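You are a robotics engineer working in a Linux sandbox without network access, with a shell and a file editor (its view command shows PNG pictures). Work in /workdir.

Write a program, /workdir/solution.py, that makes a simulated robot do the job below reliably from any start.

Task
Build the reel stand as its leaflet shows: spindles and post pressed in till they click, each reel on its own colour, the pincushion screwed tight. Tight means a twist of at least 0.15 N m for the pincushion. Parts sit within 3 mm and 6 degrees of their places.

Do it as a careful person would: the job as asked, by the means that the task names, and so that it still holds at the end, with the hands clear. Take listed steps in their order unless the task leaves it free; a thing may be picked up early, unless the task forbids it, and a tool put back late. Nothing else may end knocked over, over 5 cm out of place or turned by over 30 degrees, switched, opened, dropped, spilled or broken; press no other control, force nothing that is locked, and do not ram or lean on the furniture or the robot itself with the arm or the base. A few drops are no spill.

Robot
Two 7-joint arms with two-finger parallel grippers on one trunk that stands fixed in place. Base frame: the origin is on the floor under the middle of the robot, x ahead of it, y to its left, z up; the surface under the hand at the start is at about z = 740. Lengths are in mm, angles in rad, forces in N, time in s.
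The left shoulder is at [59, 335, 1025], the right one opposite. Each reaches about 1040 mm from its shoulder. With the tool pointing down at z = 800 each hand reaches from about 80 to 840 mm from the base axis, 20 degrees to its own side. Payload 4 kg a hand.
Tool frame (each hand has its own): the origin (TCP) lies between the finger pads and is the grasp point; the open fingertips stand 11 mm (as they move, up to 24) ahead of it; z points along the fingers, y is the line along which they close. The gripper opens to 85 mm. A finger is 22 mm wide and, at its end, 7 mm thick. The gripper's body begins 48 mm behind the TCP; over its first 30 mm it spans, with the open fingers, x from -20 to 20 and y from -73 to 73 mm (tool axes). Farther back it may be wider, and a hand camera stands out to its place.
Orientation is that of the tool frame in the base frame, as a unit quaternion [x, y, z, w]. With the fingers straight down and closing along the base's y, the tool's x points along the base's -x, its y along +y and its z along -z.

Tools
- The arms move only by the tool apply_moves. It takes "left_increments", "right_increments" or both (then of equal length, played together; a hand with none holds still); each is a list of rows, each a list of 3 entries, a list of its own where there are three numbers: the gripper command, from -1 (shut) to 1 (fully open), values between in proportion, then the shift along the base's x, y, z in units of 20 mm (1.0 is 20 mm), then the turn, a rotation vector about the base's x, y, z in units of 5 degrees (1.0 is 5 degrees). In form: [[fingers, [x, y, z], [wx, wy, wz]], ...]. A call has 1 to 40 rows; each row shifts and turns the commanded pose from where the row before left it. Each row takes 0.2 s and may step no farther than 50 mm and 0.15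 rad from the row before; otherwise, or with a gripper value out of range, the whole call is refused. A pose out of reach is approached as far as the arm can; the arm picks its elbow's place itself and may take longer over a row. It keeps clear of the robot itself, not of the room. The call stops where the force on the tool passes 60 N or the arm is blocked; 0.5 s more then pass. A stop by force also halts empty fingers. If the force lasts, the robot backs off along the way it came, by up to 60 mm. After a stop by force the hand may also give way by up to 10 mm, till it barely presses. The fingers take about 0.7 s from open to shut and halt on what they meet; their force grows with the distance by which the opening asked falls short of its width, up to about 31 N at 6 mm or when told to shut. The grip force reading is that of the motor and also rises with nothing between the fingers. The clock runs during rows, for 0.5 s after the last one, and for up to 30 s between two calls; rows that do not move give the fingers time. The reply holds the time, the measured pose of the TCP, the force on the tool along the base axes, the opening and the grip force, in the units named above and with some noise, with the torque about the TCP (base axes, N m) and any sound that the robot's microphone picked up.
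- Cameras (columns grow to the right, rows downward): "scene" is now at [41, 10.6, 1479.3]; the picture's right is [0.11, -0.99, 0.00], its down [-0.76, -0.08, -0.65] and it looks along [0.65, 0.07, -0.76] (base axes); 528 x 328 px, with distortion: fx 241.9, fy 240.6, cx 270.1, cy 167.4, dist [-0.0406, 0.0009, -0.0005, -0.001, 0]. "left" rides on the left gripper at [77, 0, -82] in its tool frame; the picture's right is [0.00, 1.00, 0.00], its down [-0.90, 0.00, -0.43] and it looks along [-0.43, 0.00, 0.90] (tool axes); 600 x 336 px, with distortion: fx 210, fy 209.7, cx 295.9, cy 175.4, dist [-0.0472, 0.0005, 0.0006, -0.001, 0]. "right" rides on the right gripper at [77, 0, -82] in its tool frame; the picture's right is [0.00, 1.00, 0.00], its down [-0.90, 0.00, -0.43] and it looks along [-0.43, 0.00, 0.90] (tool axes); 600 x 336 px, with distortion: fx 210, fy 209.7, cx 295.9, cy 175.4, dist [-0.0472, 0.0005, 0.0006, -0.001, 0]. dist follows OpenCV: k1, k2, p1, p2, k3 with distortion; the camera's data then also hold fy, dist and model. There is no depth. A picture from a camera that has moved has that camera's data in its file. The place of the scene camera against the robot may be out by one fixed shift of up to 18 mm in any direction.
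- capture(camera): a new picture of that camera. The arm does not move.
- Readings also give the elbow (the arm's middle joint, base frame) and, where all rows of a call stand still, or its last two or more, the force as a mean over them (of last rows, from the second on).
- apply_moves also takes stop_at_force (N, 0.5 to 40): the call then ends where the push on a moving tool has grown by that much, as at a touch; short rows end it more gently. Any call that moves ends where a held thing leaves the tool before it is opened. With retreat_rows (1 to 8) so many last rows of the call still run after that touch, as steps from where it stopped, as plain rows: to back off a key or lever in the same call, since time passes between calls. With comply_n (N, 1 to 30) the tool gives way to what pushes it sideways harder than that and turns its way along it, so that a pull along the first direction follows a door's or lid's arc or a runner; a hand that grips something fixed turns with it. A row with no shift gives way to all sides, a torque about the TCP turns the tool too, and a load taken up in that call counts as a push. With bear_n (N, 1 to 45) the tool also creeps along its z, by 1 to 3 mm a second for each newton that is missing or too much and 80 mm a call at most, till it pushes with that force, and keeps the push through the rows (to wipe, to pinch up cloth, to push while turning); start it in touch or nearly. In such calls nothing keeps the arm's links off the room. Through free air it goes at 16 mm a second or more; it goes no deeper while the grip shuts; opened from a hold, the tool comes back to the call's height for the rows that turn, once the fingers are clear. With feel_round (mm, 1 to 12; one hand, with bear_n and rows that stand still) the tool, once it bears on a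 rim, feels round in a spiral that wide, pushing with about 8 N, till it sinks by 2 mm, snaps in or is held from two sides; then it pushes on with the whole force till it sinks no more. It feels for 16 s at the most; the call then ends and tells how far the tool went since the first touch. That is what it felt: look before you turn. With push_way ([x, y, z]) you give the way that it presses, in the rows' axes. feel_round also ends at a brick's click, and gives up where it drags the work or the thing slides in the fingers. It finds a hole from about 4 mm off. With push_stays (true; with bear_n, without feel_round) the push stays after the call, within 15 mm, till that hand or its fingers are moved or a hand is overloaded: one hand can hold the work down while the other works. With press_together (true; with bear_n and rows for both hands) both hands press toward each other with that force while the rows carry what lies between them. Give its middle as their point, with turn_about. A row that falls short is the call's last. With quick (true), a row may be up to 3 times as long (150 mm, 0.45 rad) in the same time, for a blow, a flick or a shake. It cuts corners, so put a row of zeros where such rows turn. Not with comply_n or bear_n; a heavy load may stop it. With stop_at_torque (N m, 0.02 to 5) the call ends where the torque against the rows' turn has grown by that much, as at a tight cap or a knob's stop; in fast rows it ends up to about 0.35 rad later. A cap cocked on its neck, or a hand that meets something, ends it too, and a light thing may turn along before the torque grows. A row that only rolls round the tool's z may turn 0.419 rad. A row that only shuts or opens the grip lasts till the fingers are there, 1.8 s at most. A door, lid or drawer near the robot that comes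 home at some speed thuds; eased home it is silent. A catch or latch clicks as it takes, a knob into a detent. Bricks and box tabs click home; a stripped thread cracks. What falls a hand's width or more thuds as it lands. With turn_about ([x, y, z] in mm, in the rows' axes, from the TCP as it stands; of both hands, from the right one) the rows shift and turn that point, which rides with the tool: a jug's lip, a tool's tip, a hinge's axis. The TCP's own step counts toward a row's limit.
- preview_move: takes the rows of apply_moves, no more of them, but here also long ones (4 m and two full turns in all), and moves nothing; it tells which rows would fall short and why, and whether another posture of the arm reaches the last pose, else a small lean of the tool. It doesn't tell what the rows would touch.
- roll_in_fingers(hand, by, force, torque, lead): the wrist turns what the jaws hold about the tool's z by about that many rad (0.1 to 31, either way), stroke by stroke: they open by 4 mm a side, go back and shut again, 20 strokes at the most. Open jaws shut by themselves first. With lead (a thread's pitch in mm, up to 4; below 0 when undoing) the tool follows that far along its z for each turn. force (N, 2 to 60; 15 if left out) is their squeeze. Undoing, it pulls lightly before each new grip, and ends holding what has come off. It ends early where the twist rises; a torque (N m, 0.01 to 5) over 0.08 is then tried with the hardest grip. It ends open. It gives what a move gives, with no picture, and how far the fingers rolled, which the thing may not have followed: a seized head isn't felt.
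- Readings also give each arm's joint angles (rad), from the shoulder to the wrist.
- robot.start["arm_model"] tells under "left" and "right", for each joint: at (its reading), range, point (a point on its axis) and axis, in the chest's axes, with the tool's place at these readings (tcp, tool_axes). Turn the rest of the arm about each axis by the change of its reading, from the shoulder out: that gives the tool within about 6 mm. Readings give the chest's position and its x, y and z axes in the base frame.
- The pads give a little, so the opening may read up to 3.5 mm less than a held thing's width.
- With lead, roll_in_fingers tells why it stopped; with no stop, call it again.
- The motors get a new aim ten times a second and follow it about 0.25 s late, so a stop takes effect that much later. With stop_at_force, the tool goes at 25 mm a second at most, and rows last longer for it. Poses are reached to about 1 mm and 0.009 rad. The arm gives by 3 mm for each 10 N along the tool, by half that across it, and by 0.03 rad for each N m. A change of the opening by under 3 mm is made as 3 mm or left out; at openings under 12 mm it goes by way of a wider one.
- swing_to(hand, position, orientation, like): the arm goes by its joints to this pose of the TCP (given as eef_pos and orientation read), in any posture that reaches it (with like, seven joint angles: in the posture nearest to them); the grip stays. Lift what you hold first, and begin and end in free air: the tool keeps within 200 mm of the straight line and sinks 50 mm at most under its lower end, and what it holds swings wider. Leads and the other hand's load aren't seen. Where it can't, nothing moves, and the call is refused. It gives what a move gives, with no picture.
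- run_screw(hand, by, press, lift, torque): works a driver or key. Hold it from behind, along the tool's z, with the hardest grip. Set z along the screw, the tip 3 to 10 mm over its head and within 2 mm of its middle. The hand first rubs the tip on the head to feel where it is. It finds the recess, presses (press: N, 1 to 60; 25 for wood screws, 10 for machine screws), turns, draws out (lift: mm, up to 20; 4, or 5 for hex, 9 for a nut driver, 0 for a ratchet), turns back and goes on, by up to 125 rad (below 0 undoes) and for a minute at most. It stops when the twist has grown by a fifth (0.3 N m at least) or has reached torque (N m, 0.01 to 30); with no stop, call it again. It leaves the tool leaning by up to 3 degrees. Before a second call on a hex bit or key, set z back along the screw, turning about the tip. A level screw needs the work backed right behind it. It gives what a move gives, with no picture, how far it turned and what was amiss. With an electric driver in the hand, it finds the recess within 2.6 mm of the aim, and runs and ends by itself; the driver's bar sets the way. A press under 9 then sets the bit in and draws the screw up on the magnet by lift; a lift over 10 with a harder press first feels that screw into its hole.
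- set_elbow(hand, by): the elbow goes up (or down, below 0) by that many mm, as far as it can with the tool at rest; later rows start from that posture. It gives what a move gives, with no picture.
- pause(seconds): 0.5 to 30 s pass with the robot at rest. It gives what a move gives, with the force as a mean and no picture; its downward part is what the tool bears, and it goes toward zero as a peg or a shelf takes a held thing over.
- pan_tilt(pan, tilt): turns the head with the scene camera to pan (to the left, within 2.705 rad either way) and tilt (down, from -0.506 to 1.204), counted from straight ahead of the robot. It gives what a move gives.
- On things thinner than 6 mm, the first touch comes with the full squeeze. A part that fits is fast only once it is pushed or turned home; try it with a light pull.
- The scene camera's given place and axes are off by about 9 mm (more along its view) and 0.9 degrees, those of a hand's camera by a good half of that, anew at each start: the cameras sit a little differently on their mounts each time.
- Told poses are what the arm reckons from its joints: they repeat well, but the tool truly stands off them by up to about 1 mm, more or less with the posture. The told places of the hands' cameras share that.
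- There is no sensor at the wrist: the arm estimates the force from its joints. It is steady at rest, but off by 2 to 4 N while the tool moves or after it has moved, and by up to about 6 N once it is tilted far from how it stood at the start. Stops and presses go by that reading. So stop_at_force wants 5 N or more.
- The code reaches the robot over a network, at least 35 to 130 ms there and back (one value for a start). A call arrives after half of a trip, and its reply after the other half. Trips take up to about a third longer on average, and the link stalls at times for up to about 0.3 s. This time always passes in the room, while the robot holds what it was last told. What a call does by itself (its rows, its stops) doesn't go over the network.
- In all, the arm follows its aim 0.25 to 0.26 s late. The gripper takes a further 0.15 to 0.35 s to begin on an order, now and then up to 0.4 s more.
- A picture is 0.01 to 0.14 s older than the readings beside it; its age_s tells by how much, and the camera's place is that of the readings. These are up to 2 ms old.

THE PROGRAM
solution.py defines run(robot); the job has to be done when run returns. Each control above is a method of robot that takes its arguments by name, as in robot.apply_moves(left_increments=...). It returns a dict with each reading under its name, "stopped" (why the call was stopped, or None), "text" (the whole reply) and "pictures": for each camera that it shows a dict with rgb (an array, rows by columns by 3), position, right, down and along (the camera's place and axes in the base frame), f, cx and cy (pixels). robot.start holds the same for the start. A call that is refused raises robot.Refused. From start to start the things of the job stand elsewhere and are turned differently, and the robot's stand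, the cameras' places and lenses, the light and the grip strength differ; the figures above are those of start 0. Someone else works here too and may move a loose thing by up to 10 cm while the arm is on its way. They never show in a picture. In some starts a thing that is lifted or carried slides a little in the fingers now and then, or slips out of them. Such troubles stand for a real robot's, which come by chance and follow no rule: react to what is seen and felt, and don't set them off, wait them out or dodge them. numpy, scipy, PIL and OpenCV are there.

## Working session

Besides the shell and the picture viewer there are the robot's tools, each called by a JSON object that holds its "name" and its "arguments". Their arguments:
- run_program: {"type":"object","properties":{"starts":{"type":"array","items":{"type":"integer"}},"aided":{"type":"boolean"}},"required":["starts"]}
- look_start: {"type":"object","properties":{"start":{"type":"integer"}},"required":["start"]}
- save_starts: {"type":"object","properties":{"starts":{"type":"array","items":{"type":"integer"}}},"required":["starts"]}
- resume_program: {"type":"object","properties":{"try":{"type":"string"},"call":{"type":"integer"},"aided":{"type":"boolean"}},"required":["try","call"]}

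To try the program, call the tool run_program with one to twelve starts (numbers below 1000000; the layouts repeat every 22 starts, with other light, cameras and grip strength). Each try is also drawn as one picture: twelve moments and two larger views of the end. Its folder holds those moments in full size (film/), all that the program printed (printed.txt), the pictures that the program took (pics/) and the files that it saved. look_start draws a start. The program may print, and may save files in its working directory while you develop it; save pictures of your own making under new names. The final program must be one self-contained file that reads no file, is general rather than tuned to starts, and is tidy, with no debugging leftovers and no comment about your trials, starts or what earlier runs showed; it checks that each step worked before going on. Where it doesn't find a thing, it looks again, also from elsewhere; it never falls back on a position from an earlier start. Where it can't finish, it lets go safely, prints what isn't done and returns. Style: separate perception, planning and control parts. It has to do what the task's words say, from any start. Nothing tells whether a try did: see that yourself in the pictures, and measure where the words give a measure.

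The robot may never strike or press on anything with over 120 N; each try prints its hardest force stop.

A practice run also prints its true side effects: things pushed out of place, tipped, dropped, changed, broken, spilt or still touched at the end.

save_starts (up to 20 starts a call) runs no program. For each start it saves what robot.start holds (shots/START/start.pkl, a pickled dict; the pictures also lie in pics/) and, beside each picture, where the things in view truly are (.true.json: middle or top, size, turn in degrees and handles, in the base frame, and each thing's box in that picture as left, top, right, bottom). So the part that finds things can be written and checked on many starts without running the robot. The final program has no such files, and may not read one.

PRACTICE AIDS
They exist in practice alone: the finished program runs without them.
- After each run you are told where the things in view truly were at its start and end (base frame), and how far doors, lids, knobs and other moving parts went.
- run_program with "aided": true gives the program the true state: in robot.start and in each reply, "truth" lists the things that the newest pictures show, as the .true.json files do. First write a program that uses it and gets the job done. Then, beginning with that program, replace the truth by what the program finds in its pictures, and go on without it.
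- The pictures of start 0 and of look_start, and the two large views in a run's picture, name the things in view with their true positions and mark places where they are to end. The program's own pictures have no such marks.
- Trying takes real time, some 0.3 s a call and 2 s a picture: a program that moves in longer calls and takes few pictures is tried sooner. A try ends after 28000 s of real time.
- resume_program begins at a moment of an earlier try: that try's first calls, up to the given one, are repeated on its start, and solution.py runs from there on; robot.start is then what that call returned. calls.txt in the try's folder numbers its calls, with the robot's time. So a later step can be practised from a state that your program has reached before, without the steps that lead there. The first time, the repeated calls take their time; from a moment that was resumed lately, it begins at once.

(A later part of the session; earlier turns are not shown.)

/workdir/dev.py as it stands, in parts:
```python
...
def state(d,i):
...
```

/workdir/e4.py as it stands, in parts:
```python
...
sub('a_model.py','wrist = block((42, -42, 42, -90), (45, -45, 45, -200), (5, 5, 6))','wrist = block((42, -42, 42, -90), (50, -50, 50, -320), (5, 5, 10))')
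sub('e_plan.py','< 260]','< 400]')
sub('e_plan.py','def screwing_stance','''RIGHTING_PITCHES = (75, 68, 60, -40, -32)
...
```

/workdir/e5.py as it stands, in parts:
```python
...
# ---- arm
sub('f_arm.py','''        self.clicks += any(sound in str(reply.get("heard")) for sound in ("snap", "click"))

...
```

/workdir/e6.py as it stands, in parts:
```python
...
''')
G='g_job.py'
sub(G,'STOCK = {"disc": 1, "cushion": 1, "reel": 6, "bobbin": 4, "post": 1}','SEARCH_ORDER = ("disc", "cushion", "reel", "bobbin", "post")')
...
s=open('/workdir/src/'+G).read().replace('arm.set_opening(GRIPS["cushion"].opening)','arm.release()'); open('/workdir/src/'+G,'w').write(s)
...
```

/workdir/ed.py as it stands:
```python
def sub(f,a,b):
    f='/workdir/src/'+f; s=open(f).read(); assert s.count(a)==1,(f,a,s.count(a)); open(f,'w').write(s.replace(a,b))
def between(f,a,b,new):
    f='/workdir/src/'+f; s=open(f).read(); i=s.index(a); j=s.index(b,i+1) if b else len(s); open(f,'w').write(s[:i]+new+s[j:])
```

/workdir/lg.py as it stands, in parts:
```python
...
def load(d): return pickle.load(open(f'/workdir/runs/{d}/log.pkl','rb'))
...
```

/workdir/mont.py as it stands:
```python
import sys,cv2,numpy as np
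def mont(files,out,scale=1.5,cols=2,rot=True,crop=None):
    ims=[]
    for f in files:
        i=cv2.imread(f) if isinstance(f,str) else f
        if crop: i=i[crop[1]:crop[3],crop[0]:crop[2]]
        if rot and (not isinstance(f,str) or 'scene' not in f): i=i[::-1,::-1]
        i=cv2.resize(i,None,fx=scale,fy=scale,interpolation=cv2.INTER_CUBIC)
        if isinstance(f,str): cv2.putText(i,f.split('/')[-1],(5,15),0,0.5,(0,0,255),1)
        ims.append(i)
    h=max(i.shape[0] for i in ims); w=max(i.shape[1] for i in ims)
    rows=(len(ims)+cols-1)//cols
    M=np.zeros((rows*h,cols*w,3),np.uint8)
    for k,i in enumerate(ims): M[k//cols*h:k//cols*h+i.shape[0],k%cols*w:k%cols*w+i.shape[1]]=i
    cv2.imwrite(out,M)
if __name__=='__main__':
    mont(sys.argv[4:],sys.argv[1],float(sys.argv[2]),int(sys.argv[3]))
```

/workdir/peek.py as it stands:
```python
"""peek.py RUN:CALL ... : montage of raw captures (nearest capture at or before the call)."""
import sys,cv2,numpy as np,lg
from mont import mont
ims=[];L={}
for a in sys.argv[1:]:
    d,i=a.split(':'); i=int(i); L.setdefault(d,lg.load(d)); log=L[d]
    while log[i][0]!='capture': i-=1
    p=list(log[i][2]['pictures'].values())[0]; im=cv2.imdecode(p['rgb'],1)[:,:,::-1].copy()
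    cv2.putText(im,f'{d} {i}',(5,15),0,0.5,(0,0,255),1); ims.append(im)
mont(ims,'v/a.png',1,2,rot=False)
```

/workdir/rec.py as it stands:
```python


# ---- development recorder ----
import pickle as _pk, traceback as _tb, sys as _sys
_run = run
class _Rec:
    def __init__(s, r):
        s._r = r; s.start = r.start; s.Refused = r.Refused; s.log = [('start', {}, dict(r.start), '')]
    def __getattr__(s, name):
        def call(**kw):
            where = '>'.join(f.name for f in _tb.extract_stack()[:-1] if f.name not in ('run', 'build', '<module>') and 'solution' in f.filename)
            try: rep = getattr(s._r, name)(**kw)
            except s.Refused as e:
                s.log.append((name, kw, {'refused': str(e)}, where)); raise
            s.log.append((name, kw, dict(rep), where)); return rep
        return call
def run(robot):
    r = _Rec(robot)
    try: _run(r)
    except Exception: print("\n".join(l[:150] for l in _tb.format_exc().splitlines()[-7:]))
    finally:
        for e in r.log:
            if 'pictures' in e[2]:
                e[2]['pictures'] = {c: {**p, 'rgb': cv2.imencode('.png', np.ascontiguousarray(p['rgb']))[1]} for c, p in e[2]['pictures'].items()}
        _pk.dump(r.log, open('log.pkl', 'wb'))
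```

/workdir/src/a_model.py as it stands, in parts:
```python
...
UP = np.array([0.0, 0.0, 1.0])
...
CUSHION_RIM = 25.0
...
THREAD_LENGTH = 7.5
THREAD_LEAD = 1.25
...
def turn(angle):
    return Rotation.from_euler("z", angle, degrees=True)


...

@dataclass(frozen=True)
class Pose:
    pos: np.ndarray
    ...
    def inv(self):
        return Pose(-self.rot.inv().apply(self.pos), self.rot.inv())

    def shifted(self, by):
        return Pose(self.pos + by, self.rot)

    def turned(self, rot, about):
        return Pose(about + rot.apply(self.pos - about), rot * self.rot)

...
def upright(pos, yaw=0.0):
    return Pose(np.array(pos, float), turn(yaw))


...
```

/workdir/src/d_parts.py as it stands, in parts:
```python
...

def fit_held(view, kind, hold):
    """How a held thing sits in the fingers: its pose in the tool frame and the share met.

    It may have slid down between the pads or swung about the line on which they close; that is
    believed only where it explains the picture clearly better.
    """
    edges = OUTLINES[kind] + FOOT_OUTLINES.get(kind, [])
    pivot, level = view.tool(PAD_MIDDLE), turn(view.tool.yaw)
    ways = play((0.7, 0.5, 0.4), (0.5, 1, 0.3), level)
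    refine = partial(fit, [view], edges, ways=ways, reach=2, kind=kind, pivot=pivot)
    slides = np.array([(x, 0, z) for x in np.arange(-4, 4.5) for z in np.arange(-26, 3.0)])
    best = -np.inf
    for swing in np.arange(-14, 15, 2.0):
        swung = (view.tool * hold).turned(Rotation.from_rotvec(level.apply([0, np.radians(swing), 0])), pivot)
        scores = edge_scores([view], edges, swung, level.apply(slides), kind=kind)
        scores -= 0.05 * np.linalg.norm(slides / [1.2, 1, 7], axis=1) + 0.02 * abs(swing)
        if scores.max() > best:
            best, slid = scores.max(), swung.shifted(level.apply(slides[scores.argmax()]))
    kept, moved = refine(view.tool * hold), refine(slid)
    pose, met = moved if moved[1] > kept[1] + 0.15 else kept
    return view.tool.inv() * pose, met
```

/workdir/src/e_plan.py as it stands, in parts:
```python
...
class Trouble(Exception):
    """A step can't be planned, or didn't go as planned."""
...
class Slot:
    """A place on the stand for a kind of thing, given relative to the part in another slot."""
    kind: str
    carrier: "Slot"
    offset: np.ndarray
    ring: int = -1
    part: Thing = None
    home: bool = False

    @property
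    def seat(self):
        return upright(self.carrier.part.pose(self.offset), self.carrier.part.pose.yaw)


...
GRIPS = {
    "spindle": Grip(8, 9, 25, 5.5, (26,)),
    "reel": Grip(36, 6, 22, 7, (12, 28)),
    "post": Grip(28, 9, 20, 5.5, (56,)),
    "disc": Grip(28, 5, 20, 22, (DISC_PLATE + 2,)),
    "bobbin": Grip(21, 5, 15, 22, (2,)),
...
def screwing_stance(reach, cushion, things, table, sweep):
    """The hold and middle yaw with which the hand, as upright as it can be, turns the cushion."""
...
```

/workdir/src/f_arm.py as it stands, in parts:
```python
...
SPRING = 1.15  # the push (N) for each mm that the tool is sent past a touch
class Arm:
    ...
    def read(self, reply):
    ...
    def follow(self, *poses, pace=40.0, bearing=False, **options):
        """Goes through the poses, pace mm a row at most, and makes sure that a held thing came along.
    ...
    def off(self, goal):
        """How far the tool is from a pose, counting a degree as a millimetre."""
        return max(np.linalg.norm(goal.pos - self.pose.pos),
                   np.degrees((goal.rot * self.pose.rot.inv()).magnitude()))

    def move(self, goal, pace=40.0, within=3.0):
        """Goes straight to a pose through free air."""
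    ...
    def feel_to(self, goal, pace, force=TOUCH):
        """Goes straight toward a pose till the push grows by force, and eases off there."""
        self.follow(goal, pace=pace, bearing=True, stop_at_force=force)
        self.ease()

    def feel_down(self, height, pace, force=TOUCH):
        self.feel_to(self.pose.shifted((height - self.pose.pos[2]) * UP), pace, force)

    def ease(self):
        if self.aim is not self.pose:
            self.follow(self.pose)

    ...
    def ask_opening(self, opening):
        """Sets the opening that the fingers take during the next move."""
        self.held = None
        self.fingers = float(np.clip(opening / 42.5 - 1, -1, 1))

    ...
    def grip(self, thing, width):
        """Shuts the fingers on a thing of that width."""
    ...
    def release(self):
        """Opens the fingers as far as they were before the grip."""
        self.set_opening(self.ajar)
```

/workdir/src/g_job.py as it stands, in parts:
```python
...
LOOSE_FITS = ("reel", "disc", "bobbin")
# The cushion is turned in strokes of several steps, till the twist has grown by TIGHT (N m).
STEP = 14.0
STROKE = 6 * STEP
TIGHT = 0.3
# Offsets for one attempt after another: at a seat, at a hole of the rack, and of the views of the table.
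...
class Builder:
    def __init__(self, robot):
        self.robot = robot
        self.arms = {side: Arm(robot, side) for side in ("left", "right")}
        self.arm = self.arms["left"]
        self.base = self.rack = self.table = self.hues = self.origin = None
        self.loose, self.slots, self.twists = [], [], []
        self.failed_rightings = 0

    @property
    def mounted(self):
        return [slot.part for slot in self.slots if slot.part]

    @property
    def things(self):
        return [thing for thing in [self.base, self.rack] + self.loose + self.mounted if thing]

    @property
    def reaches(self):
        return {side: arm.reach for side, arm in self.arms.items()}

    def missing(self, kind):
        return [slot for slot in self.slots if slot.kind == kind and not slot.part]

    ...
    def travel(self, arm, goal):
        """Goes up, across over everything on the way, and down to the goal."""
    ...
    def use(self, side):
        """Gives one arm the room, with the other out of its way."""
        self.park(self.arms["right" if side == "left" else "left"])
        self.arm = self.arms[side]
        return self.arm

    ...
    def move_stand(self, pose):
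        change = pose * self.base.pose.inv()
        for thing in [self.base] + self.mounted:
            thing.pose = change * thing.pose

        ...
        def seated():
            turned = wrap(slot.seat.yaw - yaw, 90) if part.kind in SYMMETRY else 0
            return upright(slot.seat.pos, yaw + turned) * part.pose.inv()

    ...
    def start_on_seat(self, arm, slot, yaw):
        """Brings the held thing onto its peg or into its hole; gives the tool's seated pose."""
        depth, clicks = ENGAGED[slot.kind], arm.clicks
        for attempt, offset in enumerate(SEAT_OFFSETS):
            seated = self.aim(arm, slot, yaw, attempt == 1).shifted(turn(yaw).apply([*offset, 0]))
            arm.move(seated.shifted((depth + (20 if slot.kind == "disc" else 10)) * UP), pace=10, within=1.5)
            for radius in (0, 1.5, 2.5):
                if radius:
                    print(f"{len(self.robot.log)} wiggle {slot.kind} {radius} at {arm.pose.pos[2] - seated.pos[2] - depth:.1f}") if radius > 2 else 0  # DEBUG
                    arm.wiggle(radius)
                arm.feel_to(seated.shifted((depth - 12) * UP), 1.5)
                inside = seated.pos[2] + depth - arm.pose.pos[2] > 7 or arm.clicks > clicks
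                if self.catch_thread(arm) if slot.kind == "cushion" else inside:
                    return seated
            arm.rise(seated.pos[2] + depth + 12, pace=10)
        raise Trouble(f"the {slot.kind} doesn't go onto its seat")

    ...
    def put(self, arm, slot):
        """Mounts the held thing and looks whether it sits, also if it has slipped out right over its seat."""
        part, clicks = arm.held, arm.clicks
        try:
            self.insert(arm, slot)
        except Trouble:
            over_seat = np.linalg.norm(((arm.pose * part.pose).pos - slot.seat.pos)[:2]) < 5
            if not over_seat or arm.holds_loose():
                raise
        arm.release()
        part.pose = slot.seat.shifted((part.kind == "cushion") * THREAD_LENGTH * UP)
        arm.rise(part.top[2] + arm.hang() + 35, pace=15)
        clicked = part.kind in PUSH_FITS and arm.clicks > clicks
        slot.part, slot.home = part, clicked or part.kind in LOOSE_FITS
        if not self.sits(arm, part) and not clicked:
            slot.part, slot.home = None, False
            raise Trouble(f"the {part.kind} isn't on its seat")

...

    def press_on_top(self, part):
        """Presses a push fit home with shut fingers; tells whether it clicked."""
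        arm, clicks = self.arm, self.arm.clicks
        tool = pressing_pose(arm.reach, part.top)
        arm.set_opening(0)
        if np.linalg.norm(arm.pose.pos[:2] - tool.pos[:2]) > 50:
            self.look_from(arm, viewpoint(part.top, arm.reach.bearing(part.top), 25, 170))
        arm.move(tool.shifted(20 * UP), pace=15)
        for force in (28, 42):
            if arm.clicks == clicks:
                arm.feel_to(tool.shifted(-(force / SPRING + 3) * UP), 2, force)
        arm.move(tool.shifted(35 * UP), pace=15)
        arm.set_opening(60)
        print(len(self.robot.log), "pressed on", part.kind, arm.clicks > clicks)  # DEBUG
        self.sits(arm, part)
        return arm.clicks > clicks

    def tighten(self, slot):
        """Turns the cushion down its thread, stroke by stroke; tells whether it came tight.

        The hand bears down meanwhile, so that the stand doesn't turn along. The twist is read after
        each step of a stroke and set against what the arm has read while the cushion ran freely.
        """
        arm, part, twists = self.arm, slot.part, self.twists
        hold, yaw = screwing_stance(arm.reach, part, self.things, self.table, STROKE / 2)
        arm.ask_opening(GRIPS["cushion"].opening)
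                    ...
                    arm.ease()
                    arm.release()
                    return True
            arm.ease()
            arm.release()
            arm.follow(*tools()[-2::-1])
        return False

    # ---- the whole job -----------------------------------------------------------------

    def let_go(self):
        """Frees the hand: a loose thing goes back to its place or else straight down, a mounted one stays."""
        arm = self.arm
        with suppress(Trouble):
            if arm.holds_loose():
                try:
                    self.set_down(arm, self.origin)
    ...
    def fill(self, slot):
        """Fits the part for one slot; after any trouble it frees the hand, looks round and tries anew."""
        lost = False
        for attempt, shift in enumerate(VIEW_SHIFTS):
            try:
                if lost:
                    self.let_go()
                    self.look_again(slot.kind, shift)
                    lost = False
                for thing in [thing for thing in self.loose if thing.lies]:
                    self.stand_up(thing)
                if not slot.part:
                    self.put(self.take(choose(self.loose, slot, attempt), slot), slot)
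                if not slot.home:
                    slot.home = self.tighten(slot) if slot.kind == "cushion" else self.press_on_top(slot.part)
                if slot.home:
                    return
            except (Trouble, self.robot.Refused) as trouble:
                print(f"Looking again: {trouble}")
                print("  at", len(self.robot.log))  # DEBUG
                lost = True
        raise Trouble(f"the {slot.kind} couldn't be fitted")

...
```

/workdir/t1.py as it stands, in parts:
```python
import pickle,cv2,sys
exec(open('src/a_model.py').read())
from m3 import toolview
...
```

```bash
cd /workdir && cat > t49.py <<'E'
import sys,lg,numpy as np
np.set_printoptions(suppress=True,precision=1,linewidth=200)
def strokes(d):
    L=lg.load(d); out=[]; i=0
    for i,(n,kw,r,w) in enumerate(L):
        if w.endswith('tighten>grip>set_opening>follow') and i+7<len(L):
            side='left' if 'left_increments' in kw else 'right'
            seg=[L[j][2] for j in range(i+1,i+8) if L[j][3].endswith('tighten>follow')]
            if len(seg)<7: continue
            F=np.array([s[side+'_ft_force'] for s in seg]); P=np.array([s[side+'_eef_pos'] for s in seg])
            out.append((i,side,r[side+'_gripper_width'],np.array(r[side+'_eef_pos']),F,P,np.array([s[side+'_torque'][2] for s in seg])))
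    return out
if __name__=='__main__':
  for d in sys.argv[1:]:
    print(d)
    for i,side,w,p,F,P,T in strokes(d)[::2]:
        print(i,side[0],w,p,'end',P[-1],'F0',F[0],'Fmid',F[3],'Fend',F[-1],'T %.2f'%T[1:].mean())
E
python t49.py 044_start3313 044_start3320 044_start3311 044_start3321
```

```text
044_start3313
573 r 44.9 [700.7  78.  918. ] end [695.2  86.3 917. ] F0 [ 0.4 -3.9  8.7] Fmid [-1.1 -4.3  8.5] Fend [ 0.8 -5.7  7.6] T 0.14
595 r 43.7 [700.9  78.7 918.2] end [696.3  85.9 917. ] F0 [-0.1 -0.9  9.8] Fmid [-1.7 -2.5  9. ] Fend [-0.2 -3.3  9.1] T 0.15
617 r 44.4 [700.9  78.2 917.2] end [696.   86.1 916.5] F0 [-2.9 -4.4  9.2] Fmid [-1.4 -3.   8.3] Fend [-2.3 -2.8  9. ] T 0.20
639 r 44.4 [700.9  78.2 917.5] end [695.7  86.  916.7] F0 [-0.3 -3.5  9.8] Fmid [-0.5 -3.3  9.9] Fend [ 0.3 -3.3 10.9] T 0.15
661 r 43.7 [700.8  78.7 916.2] end [696.3  86.1 915.3] F0 [-0.5 -1.6  9.5] Fmid [-0.6 -1.7  7.8] Fend [-0.3 -2.6  8.3] T 0.20
683 r 44.9 [700.8  77.7 915.9] end [695.4  86.7 915.3] F0 [-4.5 -5.5 10.7] Fmid [-5.3 -6.6  9.9] Fend [-2.1 -5.3  9.3] T 0.14
705 r 43.7 [700.7  78.2 915.8] end [695.6  86.4 914.6] F0 [-1.  -4.  13.3] Fmid [-1.5 -5.1 11.2] Fend [-1.7 -2.3 12.2] T 0.19
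727 r 44.4 [701.   78.4 914.4] end [695.8  86.4 913.5] F0 [-2.5 -2.5  9.5] Fmid [-2.6 -3.8 11.2] Fend [-1.5 -2.6  9. ] T 0.13
749 r 44.4 [699.3  78.2 914.4] end [694.2  88.6 913.3] F0 [-9.1 -6.6 12.1] Fmid [-9.2 -3.9 10.4] Fend [-6.5 -2.   9.5] T 0.19
771 r 43.9 [699.4  79.1 913.6] end [693.1  90.9 912.3] F0 [-10.8  -4.4  11.7] Fmid [-9.4 -2.1 11.1] Fend [-7.9 -1.7 10.9] T 0.14
793 r 44.4 [700.2  78.8 912.8] end [692.6  92.7 911.9] F0 [-6.4 -5.6 11.1] Fmid [-8.1 -3.3 10.4] Fend [-10.   -0.9   9.4] T 0.17
815 r 43.9 [700.2  78.6 911.5] end [691.5  94.  910.7] F0 [-6.1 -3.6  9.3] Fmid [-8.1 -1.4  9.7] Fend [-5.8  2.6  8. ] T 0.18
837 r 43.2 [700.6  79.  911.3] end [690.8  97.1 910.3] F0 [-3.9 -2.8 11. ] Fmid [-7.8  0.6 10.6] Fend [-8.7  5.6  9.4] T 0.20
859 r 42.1 [701.   77.2 911.4] end [696.1  94.6 909.8] F0 [-5.  -7.1 11.5] Fmid [-11.4  -3.3  11.6] Fend [3.3 7.8 6.6] T 0.20
044_start3320
427 r 44.4 [719.3  54.1 916.7] end [714.2  62.8 916.2] F0 [-3.4 -0.7  9.6] Fmid [-1.5 -0.9  7.8] Fend [-1.6 -0.9  8.7] T 0.16
449 r 44.4 [719.   52.7 916.2] end [713.2  64.5 915.7] F0 [-7.2 -3.5  9.2] Fmid [-7.2 -4.4  8.6] Fend [-6.5 -2.9  8.3] T 0.08
471 r 44.1 [719.   53.3 916.2] end [712.8  65.  915.4] F0 [-6.1 -3.8  8.3] Fmid [-5.1 -2.7  9.3] Fend [-6.5 -3.1  9.2] T 0.21
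493 r 44.8 [718.8  52.9 916.2] end [712.2  65.3 915.3] F0 [-4.3 -2.9 11.7] Fmid [-5.9 -3.8 11.3] Fend [-5.8 -2.3 12.3] T 0.21
515 r 43.0 [719.3  54.3 915.2] end [713.1  65.2 914.8] F0 [-2.2 -1.5  9.6] Fmid [-5.  -2.1  9.4] Fend [-2.8 -4.2 11.1] T 0.21
537 r 44.4 [719.4  53.4 914.8] end [712.6  65.2 914.3] F0 [-4.  -2.8  9.9] Fmid [-5.4 -3.3 10. ] Fend [-5.6 -2.3 10.7] T 0.16
559 r 44.4 [719.   53.  914.2] end [711.6  66.8 913.5] F0 [-4.2 -2.1  9.9] Fmid [-6.9 -2.9  9.8] Fend [-6.  -0.5 10.4] T 0.20
581 r 44.1 [719.2  53.  914.3] end [711.1  67.8 912.9] F0 [-5.7 -4.2 12.3] Fmid [-8.5 -2.8 11.8] Fend [-8.3 -0.4 12.8] T 0.30
603 r 44.8 [719.   52.4 913.4] end [709.4  72.  912.6] F0 [-5.9 -4.1  9.7] Fmid [-11.1  -3.1  11.1] Fend [-8.4  3.6 10. ] T 0.27
625 r 41.3 [719.2  52.3 912.1] end [706.9  69.6 911.9] F0 [-4.8 -5.   9.9] Fmid [-11.1  -3.2  12.3] Fend [-12.3   0.2  13.4] T 0.25
647 r 43.8 [720.1  52.7 913.9] end [711.3  69.3 911.5] F0 [ 2.2 -3.5 12.1] Fmid [-2.1 -5.5 12.5] Fend [ 0. -2. 12.] T 0.27
669 r 43.8 [721.   52.7 910.6] end [709.6  71.4 909.4] F0 [ 3.2 -1.2  9.8] Fmid [-2.1 -2.   9.8] Fend [0.4 3.1 9.5] T 0.28
691 r 42.7 [719.9  53.8 908.6] end [707.3  73.8 907.2] F0 [ 1.  -1.6  5.7] Fmid [-3.6 -1.7  8.3] Fend [-2.7  4.3  5.9] T 0.23
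044_start3311
399 r 43.2 [717.1  76.2 916.5] end [711.9  84.2 916. ] F0 [-0.7  1.6  8.3] Fmid [-3.6  2.1  7.6] Fend [-1.6  3.1  6.8] T 0.02
421 r 44.5 [716.7  75.  917.5] end [710.7  84.6 917. ] F0 [-1.9  2.  11.5] Fmid [-5.1 -1.7  7.5] Fend [-3.3  1.   9.6] T 0.00
443 r 44.5 [716.6  74.6 917.4] end [710.7  84.7 916.9] F0 [-1.5  0.  12.8] Fmid [-5.3 -1.5 12.8] Fend [-5.8 -0.3 12.4] T 0.04
465 r 43.9 [716.7  75.2 916.7] end [710.9  84.7 916.5] F0 [-4.1  0.4 11.7] Fmid [-4.4 -1.4 13.1] Fend [-3.8 -0.5 12.4] T 0.06
487 r 44.9 [717.1  74.6 916.2] end [710.4  85.  915.6] F0 [-1.9 -1.6 12.2] Fmid [-2.   0.2 10.2] Fend [-3.   1.5 10.4] T -0.06
509 r 43.2 [716.8  74.8 915.2] end [710.6  84.7 914.8] F0 [-2.2 -0.3  9.5] Fmid [-2.5 -1.4  9.7] Fend [-2.9  0.1 11.8] T -0.06
531 r 44.9 [716.6  74.5 914.2] end [710.5  84.9 914.1] F0 [-1.5 -0.1 10.9] Fmid [-4.9 -2.3 10.8] Fend [-3.8 -0.7  9. ] T -0.02
553 r 43.9 [716.9  75.1 913.8] end [710.7  84.9 913.5] F0 [-0.5  1.2 10.8] Fmid [-0.7  0.2 11.6] Fend [ 0.3 -1.  11.7] T -0.00
575 r 43.9 [717.2  75.2 913.2] end [710.9  84.9 912.7] F0 [-1.4  0.7 11.2] Fmid [-1.6  0.4 11. ] Fend [-1.   0.1 10.2] T -0.01
597 r 44.9 [716.9  75.  913. ] end [710.5  85.  912.5] F0 [ 0.1  0.2 12.6] Fmid [-1.5 -0.4 13.3] Fend [-0.9  2.7 13.1] T 0.02
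619 r 43.2 [717.1  74.9 912.1] end [711.   85.3 911.7] F0 [-1.8 -0.7  9.9] Fmid [-1.3 -1.   9.3] Fend [-1.1 -0.2 10.4] T -0.00
641 r 44.9 [717.1  74.6 911.1] end [710.   85.6 910.8] F0 [-1.  -0.3  9.7] Fmid [-3.5 -4.   8.4] Fend [-1.6  0.1  9.2] T -0.04
663 r 43.9 [717.3  75.  910. ] end [710.4  85.3 909.6] F0 [-2.6  1.   9.9] Fmid [-1.6  0.1  9.2] Fend [1.4 2.8 9.1] T -0.03
044_start3321
393 r 44.9 [701.6 -18.8 918.1] end [699.1 -13.2 917.4] F0 [-1.3 -3.2 12.2] Fmid [-1.8 -2.1 10.6] Fend [-2.2 -2.5 11.5] T 0.00
415 r 44.1 [701.6 -18.5 917.6] end [699.  -13.4 916.3] F0 [-0.5 -1.3 12.3] Fmid [-0.4 -2.1 10.9] Fend [ 0.8 -0.8 12. ] T 0.06
437 r 44.5 [701.3 -18.8 916.4] end [698.5 -13.2 915.8] F0 [ 0.3 -2.6 10.2] Fmid [-0.6 -2.4 11.3] Fend [-0.5 -1.7  9. ] T 0.03
459 r 44.5 [701.5 -19.  916.8] end [698.7 -13.  915.9] F0 [-2.7 -1.6 10.1] Fmid [-5.3 -1.1 12.5] Fend [-3.8 -0.6 10.8] T 0.03
481 r 43.7 [701.3 -19.4 915.5] end [698.8 -13.1 914.7] F0 [-1.1 -3.  10.5] Fmid [-4.  -2.7  8.9] Fend [-3.6 -2.6  9.4] T -0.01
503 r 44.9 [701.7 -18.6 914.8] end [698.7 -13.  914.4] F0 [-1.5 -3.5  9.1] Fmid [-0.4 -2.  10.4] Fend [ 1.4 -1.5  7.3] T 0.01
525 r 43.7 [701.9 -18.2 914.5] end [699.8 -13.4 913.9] F0 [-1.   0.1  9.7] Fmid [-2.3 -1.7  9.9] Fend [-0.9 -1.7  9.7] T 0.00
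547 r 44.5 [701.6 -18.6 914.2] end [698.9 -13.  913.5] F0 [-0.7 -1.5 10.8] Fmid [-0.5 -0.7 12. ] Fend [-1.3 -0.2 11.8] T 0.02
569 r 44.1 [701.4 -18.9 913. ] end [698.8 -12.8 912.2] F0 [-1.  -1.6  9.7] Fmid [-0.3 -0.4  9.7] Fend [-2.2 -2.8  8.5] T 0.05
591 r 44.1 [701.5 -18.4 911.7] end [699.3 -13.2 911.3] F0 [ 2.1 -0.4  9.3] Fmid [-1.1 -0.9  9.4] Fend [-0.4 -1.2  9.3] T -0.00
613 r 44.9 [701.6 -18.5 912.3] end [698.9 -13.2 911.6] F0 [ 1.  -1.2 11.3] Fmid [-0.2 -1.3 11.7] Fend [ 1.2 -1.3 11.4] T 0.08
635 r 43.3 [701.7 -18.3 911.9] end [699.2 -12.9 911.1] F0 [ 0.  -1.4 11.2] Fmid [-1.1 -0.9 11.5] Fend [-0.1 -1.8 10.3] T 0.08
657 r 44.5 [701.4 -18.7 911.2] end [698.8 -12.8 910.6] F0 [-1.4 -2.9 10.9] Fmid [-1.2 -0.9 11.3] Fend [-0.8 -1.1  9.9] T 0.05
```

```bash
cd /workdir && cat > t50.py <<'E'
import sys,lg,numpy as np,glob
from dev import Pose,Rotation
np.set_printoptions(suppress=True,precision=1,linewidth=250)
def axis(a,b,z):
    M=b*a.inv(); R=M.rot.as_matrix()
    return np.linalg.solve(np.eye(2)-R[:2,:2],R[:2,2]*z+M.pos[:2])
def series(d):
    L=lg.load(d); out=[]
    for i,(n,kw,r,w) in enumerate(L):
        if w.endswith('tighten>grip>set_opening>follow') and i+8<len(L) and L[i+8][3].endswith('ease>follow') and L[i+7][3].endswith('tighten>follow'):
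            s='left' if 'left_increments' in kw else 'right'
            P=lambda j:Pose(np.array(L[j][2][s+'_eef_pos']),Rotation.from_quat(L[j][2][s+'_orientation']))
            z=P(i)([0,0,16])[2]
            F=np.array([L[j][2][s+'_ft_force'] for j in range(i+1,i+8)]).mean(0)
            out.append([*axis(P(i),P(i+8),z),*axis(P(i+1),P(i+7),z),*F,*P(i)([0,0,16])[:2]])
    return np.array(out),s
if __name__=='__main__':
  for d in sys.argv[1:]:
    a,s=series(d); print(d[9:],s[0],'aim',a[0,7:9],'first',a[:3,:2].mean(0),'last',a[-3:,:2].mean(0),'noise',(np.diff(a[:,:2],axis=0).std(0)/1.41).round(2),(np.diff(a[:,2:4],axis=0).std(0)/1.41).round(2),'F',a[:,4:7].mean(0))
    if d[9:] in('3313','3320'): print(a[:,:2].T)
E
python t50.py $(ls runs | grep -E '^04[24]_')
```

```text
2200 r aim [715.3   1.9] first [714.9   0.9] last [715.2   1.5] noise [0.1 0.1] [0.1 0.1] F [-1.2 -4.   9.2]
2201 r aim [703.1  -0. ] first [702.5  -1.1] last [703.1  -0.5] noise [0.2 0.2] [0.1 0.2] F [-0.9 -2.6  9.1]
2202 r aim [704.3 -73.7] first [704.5 -73.9] last [704.9 -73.4] noise [0.1 0.1] [0.1 0.1] F [-1.  -3.  11.8]
2203 r aim [707.9  -1.1] first [708.6  -0.6] last [708.8   0.1] noise [0.1 0.2] [0.1 0.1] F [-0.6 -3.5 11.6]
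2204 r aim [727.  -96.9] first [727.3 -96.7] last [728.2 -96.1] noise [0.1 0.2] [0.1 0.1] F [-3.3 -3.5 11. ]
2205 r aim [719.6  11.8] first [720.2  12.6] last [721.3  13.9] noise [0.2 0.2] [0.2 0.2] F [-2.9 -3.8 10.4]
2206 r aim [693.1 108.2] first [693.2 107.9] last [693.5 108.5] noise [0.2 0.1] [0.2 0.1] F [-3.2 -3.4 10. ]
2207 r aim [706.2 -11.2] first [705.7 -12. ] last [706.3 -11.2] noise [0.1 0.1] [0.1 0.1] F [-3.2 -2.7 11.6]
2208 r aim [706.2  -7.5] first [706.1  -8.5] last [706.5  -7.6] noise [0.2 0.2] [0.2 0.1] F [-2.4 -3.3 10.1]
2209 r aim [694.6  40.4] first [694.6  39.6] last [695.3  40.5] noise [0.1 0.1] [0.1 0.1] F [-1.8 -4.5  9.7]
2210 r aim [639.1 -45.5] first [638.9 -45.6] last [639.3 -44.9] noise [0.1 0.1] [0.2 0.1] F [-2.4 -3.8 11.8]
2211 r aim [718.5  82.2] first [718.7  82. ] last [719.2  82.7] noise [0.1 0.1] [0.1 0.1] F [-1.1 -3.  11. ]
3310 r aim [640.7 -47.3] first [641.3 -46.2] last [641.2 -45.5] noise [0.1 0.1] [0.2 0.1] F [-0.5 -2.7 12.2]
3311 r aim [719.1  83.9] first [718.9  83. ] last [719.6  83.9] noise [0.2 0.1] [0.1 0.1] F [-2.9 -0.6 11.1]
3312 r aim [713.8 -66.2] first [713.7 -66.8] last [714.2 -66.5] noise [0.2 0.1] [0.2 0.1] F [-3.9 -3.  11.1]
3313 r aim [702.5  84.5] first [702.7  84.9] last [707.4  93.1] noise [0.4 1.1] [0.4 1. ] F [-4.1 -2.6 10. ]
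[[702.6 702.8 702.7 702.8 702.7 702.7 702.6 703.  702.6 702.6 703.1 702.6 702.7 702.7 702.9 702.5 702.6 702.9 702.8 703.4 704.3 703.5 704.5 705.  706.1 707.4 708.8]
 [ 85.2  84.7  84.7  85.2  84.8  85.1  85.   85.   84.8  84.9  85.2  85.3  85.   85.3  85.3  85.7  86.2  88.2  88.6  89.2  90.1  91.   91.2  92.6  93.9  96.3  89.2]]
3314 r aim [685.   26.6] first [685.3  27.1] last [685.6  27.4] noise [0.1 0.2] [0.1 0.1] F [-3.1 -2.2  9.6]
3315 r aim [689.3 -14.7] first [689.1 -15.8] last [689.5 -15.3] noise [0.1 0.1] [0.1 0.1] F [-3.5 -4.1 10.8]
3316 r aim [712.4 -45. ] first [712.6 -45.3] last [713.5 -44.8] noise [0.1 0.2] [0.1 0.2] F [-2.9 -1.8 11.4]
3317 r aim [688.6 -20.6] first [688.8 -20.2] last [689.2 -19.8] noise [0.2 0.1] [0.2 0.1] F [-1.9 -4.6 11.1]
3318 r aim [630.9 -52.7] first [630.9 -53.3] last [631.4 -52.9] noise [0.2 0.1] [0.1 0.1] F [-2.8 -2.9 11. ]
3319 r aim [ 729.3 -118. ] first [ 729.  -118.3] last [ 729.5 -117.9] noise [0.1 0.2] [0.1 0.2] F [-1.4 -2.6  9.7]
3320 r aim [721.7  61.8] first [722.   61.5] last [725.  71.] noise [1.1 0.7] [0.8 0.6] F [-4.9 -2.3 10. ]
[[721.7 721.8 722.7 722.3 722.4 722.3 722.4 722.3 722.5 722.6 722.6 723.  723.1 723.6 723.5 724.4 725.1 727.3 722.4 726.7 725.7 724.3 725.9 725.  725.  724.9]
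 [ 61.4  61.3  61.9  62.3  62.6  63.1  62.8  63.   63.3  62.9  63.2  63.4  64.2  65.2  65.1  65.7  67.8  70.   69.4  66.6  66.8  68.3  68.9  69.6  71.6  71.8]]
3321 r aim [703.1 -14.9] first [703.3 -14.6] last [703.5 -14.3] noise [0.1 0.2] [0.1 0.2] F [-1.2 -1.5 10.5]
```

```bash
cd /workdir && python lg.py 044_start3317 256 280 | cut -c1-150; python peek.py 044_start3317:258 044_start3317:261 044_start3317:264 044_start3317:281
```

```text
256 t407 r 18 [6.0] p687.9,-170.6,821.2 y3 F-0.6,-1.0,0.8 w46.2   take>seize>feel_to
257 capture right take>seize>confirm>look
258 t408 r 1  p687.9,-170.7,822.4 y3 F-0.7,-1.0,0.8 w46.2   take>seize>move
259 t409 r 1  p687.9,-170.7,822.4 y3 F-0.8,-1.2,1.0 w28.1   take>seize>grip>set_opening
260 t411 r 3  p687.7,-170.8,849.5 y3 F-1.4,-1.1,0.3 w28.1   take>rise>move
261 t412 r 3  p687.5,-171.2,927.7 y3 F-0.1,-1.8,-0.4 w28.1   put>insert>start_on_seat>aim>travel>rise>move
262 t413 r 4  p688.1,-20.7,928.5 y-8 F-0.7,-1.0,-1.3 w28.1   put>insert>start_on_seat>aim>travel>move
263 t414 r 2  p687.8,-20.1,888.2 y-8 F-0.6,-1.0,-0.9 w28.1   put>insert>start_on_seat>aim>travel>move
264 capture right put>insert>start_on_seat>aim>look
265 t416 r 2  p691.3,-21.9,885.5 y-8 F-2.1,-5.0,19.0 w28.1   put>insert>start_on_seat>move
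266 t417 r 2  p694.3,-22.6,884.3 y-8 F2.2,-7.0,31.9 w28.1   put>insert>start_on_seat>move
267 t418 r 2  p690.1,-21.5,871.5 y-8 F-1.9,-1.6,0.5 w28.1 STOP  put>insert>start_on_seat>move
268 t419 r 2  p690.5,-21.9,929.4 y-8 F0.8,-1.2,-0.9 w28.1   let_go>set_down>travel>rise>move
269 t421 r 4  p687.3,-168.8,929.3 y2 F-0.8,-0.9,-0.7 w28.1   let_go>set_down>travel>move
270 t423 r 3  p688.6,-172.0,857.9 y2 F-1.3,-1.6,-0.7 w28.1   let_go>set_down>travel>move
271 t424 r 1  p687.9,-170.7,852.9 y3 F-1.1,-1.4,-0.1 w28.1   let_go>set_down>move
272 t427 r 17 [6.0] p687.6,-170.1,834.5 y3 F-1.1,-1.4,0.2 w28.1 STOP  let_go>set_down>feel_down>feel_to
273 t429 r 1  p687.6,-170.1,834.4 y3 F-0.9,-1.2,-0.2 w45.9   let_go>set_down>release>set_opening
274 t430 r 6  p687.5,-170.6,894.6 y3 F-1.1,-1.2,0.9 w45.9   let_go>set_down>rise>move
275 t432 r 2  p687.6,-170.7,940.2 y3 F0.5,-1.1,-0.9 w45.9   look_again>sweep_views>rise>move
276 t434 r 6  p610.0,-348.8,984.0 y-0 F-0.9,-0.6,0.0 w84.7   look_again>sweep_views>look_from>travel>move
277 t436 r 1  p610.4,-350.7,985.9 y-0 F-0.7,-2.0,0.2 w84.7   look_again>sweep_views>look_from>travel>move
278 capture right look_again>sweep_views>look_from>look
279 t437 r 3  p710.1,-320.3,984.6 y0 F-1.4,-2.0,1.0 w84.7   look_again>sweep_views>look_from>travel>move
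```

View /workdir/v/a.png

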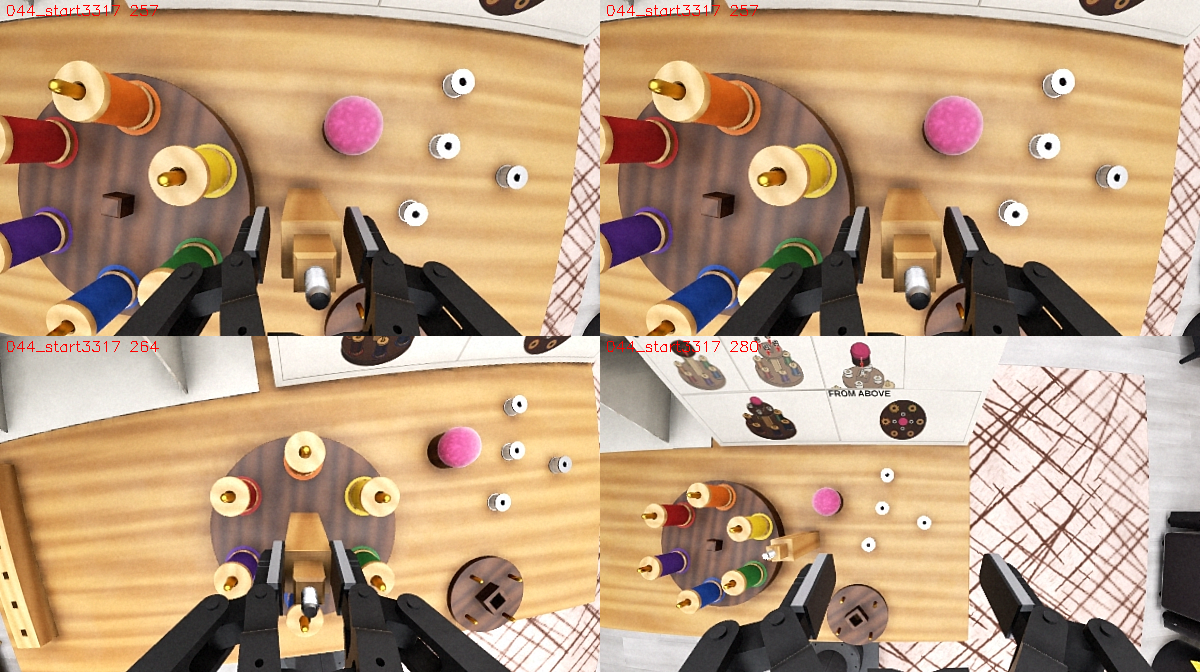

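```bash
cd /workdir && cat > /tmp/e.py <<'E'
from ed import *
between('g_job.py','    def tighten(','    # ---- the whole job','''    def stroke(self, arm, slot):
        """Turns the gripped cushion on by one stroke; tells whether it came tight.

        The hand bears down meanwhile, so that the stand doesn't turn along. The twist is read after
        each step and set against what the arm has read while the cushion ran freely.
        """
        start, axis, twists = arm.pose, slot.seat.pos, self.twists
        pressed = start.shifted(-BEARING / SPRING * UP)
        arm.follow(pressed, pace=5, bearing=True)
        for angle in np.arange(STEP, STROKE + 1, STEP):
            arm.follow(pressed.turned(turn(-angle), axis), bearing=True)
            twists.append(arm.twist)
            if self.turns_left < 0.2 and np.mean(twists[-2:]) - np.median(twists) > TIGHT:
                print(len(self.robot.log), "tight", len(twists) * STEP, np.round(twists[-5:] - np.median(twists), 2), round(np.max(np.convolve(twists[:-6] - np.median(twists), [0.5, 0.5])), 2))  # DEBUG
                arm.ease()
                return True
        arm.ease()
        felt = still_point(start, arm.pose, axis[2] + CUSHION_RIM / 2)
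        self.move_stand(self.base.pose.shifted(np.clip(felt - axis, -3, 3) * [1, 1, 0]))
        return False

    def tighten(self, arm, slot):
        """Turns the cushion down its thread, stroke by stroke; tells whether it came tight."""
        hold, yaw = screwing_stance(arm.reach, slot.part, self.things, self.table, STROKE / 2)

        def tool(angle):
            foot = slot.seat.pos + max(self.turns_left, 0) * THREAD_LEAD * UP
            return upright(foot, yaw + STROKE / 2 - angle) * hold.inv()

        arm.ask_opening(GRIPS["cushion"].opening)
        self.travel(arm, tool(0).shifted(45 * UP))
        arm.feel_to(tool(0), 5)
        while self.turns_left > -3:
            arm.grip(slot.part, GRIPS["cushion"].width)
            tight = self.stroke(arm, slot)
            arm.release()
            if tight:
                return True
            arm.follow(*map(tool, np.arange(STROKE - STEP, -1, -STEP)))
        return False

''')
sub('g_job.py','''    def missing(self, kind):''','''    @property
    def turns_left(self):
        return THREAD_LENGTH / THREAD_LEAD - len(self.twists) * STEP / 360

    def missing(self, kind):''')
sub('g_job.py','''# The cushion is turned in strokes of several steps, till the twist has grown by TIGHT (N m).
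STEP = 14.0
STROKE = 6 * STEP
''','''# The cushion is turned in strokes of several steps under a push of BEARING (N), till the twist
# has grown by TIGHT (N m).
STEP = 14.0
STROKE = 6 * STEP
BEARING = 10.0
''')
sub('g_job.py','''    def press_on_top(self, part):
        """Presses a push fit home with shut fingers; tells whether it clicked."""
        arm, clicks = self.arm, self.arm.clicks
''','''    def press_on_top(self, arm, slot):
        """Presses a push fit home with shut fingers; tells whether it clicked."""
        part, clicks = slot.part, arm.clicks
''')
sub('g_job.py','''                    slot.home = self.tighten(slot) if slot.kind == "cushion" else self.press_on_top(slot.part)
''','''                    make_fast = self.tighten if slot.kind == "cushion" else self.press_on_top
                    slot.home = make_fast(self.use(slot.side), slot)
''')
sub('g_job.py','''        slot.part, slot.home = part, clicked or part.kind in LOOSE_FITS
''','''        slot.part, slot.side, slot.home = part, arm.side, clicked or part.kind in LOOSE_FITS
''')
sub('e_plan.py','''    """A place on the stand for a kind of thing, given relative to the part in another slot."""
''','''    """A place on the stand for a kind of thing, given relative to the part in another slot.

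    Once filled it knows its part, the side of the arm that brought it, and whether it is home.
    """
''')
sub('e_plan.py','''    part: Thing = None
''','''    part: Thing = None
    side: str = None
''')
sub('a_model.py','''@dataclass(frozen=True)
class Solid:''','''def still_point(start, end, height):
    """The point at that height about which a thing has turned from one pose to another."""
    change = end * start.inv()
    rows = change.rot.as_matrix()[:2]
    return np.r_[np.linalg.solve(np.eye(2) - rows[:, :2], rows[:, 2] * height + change.pos[:2]), height]


@dataclass(frozen=True)
class Solid:''')
sub('g_job.py','''            arm.move(seated.shifted((depth + (20 if slot.kind == "disc" else 10)) * UP), pace=10, within=1.5)
''','''            arm.approach(seated.shifted((depth + (20 if slot.kind == "disc" else 10)) * UP))
''')
sub('f_arm.py','''    def feel_down(''','''    def approach(self, goal):
        """Goes to a pose through what should be free air, and gives up at a touch."""
        for pace in (5, 3):
            if self.off(goal) > 3:
                self.feel_to(goal, pace)
        if self.off(goal) > 3:
            raise Trouble(f"the {self.side} hand met something on its way")
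        self.move(goal, within=1.5)

    def feel_down(''')
E
python /tmp/e.py; python replay.py 044_start3317; cat > t51.py <<'E'
import dev
from dev import *
s=state('044_start3317',264)
src=open('src/d_parts.py').read(); i=src.index('def fit_held'); 
for lo in (26,40):
    exec(src[i:].replace('np.arange(-26, 3.0)',f'np.arange(-{lo}, 3.0)'),dev.__dict__)
    t=time.time(); h,m=dev.fit_held(s.v,'post',s.held.pose); print(lo,m,(s.v.tool*h).pos-(s.v.tool*s.held.pose).pos,(s.v.tool*h).tilt,time.time()-t)
E
python t51.py
```

```text
replayed only 709 713
044_start3317 95
26 0.3772675291981015 [-0.4 -0.8 -0.2] 0.4645659134114435 0.10233616828918457
40 0.3772675291981015 [-0.4 -0.8 -0.2] 0.4645659134114435 0.11764121055603027
```

```bash
cd /workdir && ls && cat build.sh && wc -l src/*.py && ./build.sh && wc -l solution.py
```

```text
build.sh
cal0_left.npy
cal0_right.npy
cal1.py
calobs.pkl
dev.py
drops.py
e1.py
e2.py
e3.py
e4.py
e5.py
e6.py
ed.py
explore.py
lg.py
lt.py
m2.py
m3.py
mont.py
mounts.pkl
o1.txt
o2.txt
peek.py
pics
rec.py
replay.py
resume.py
runs
shots
show.py
solution.py
src
src_v1
src_v2
start0
strips.npy
sv
sv.py
t1.py
t10.py
t11.py
t12.py
t13.py
t14.py
t15.py
t16.py
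t17.py
t18.py
t19.py
t2.py
t20.py
t21.py
t22.py
t23.py
t24.py
t25.py
t26.py
t27.py
t28.py
t29.py
t3.py
t30.py
t31.py
t32.py
t33.py
t34.py
t35.py
t36.py
t37.py
t38.py
t39.py
t4.py
t40.py
t41.py
t42.py
t43.py
t44.py
t45.py
t46.py
t47.py
t48.py
t49.py
t5.py
t50.py
t51.py
t6.py
t7.py
t8.py
t9.py
tt.py
tw.py
v
vis.py
x1.py
x10.py
x2.py
x3.py
x4.py
x5.py
x6.py
x7.py
x8.py
x9.py
#!/bin/bash
# build.sh [final|bare] [extra.py]
cd /workdir; cat src/[a-z]_*.py > solution.py
if [ "$1" = final ]; then sed -i '/# DEBUG$/d' solution.py; elif [ "$1" != bare ]; then [ -n "$1" ] && cat $1 >> solution.py; cat rec.py >> solution.py; fi
python -c "import solution" && wc -l solution.py
  252 src/a_model.py
  268 src/b_view.py
  139 src/c_find.py
  385 src/d_parts.py
  227 src/e_plan.py
   97 src/e_up.py
  171 src/f_arm.py
  554 src/g_job.py
 2093 total
2118 solution.py
2118 solution.py
```

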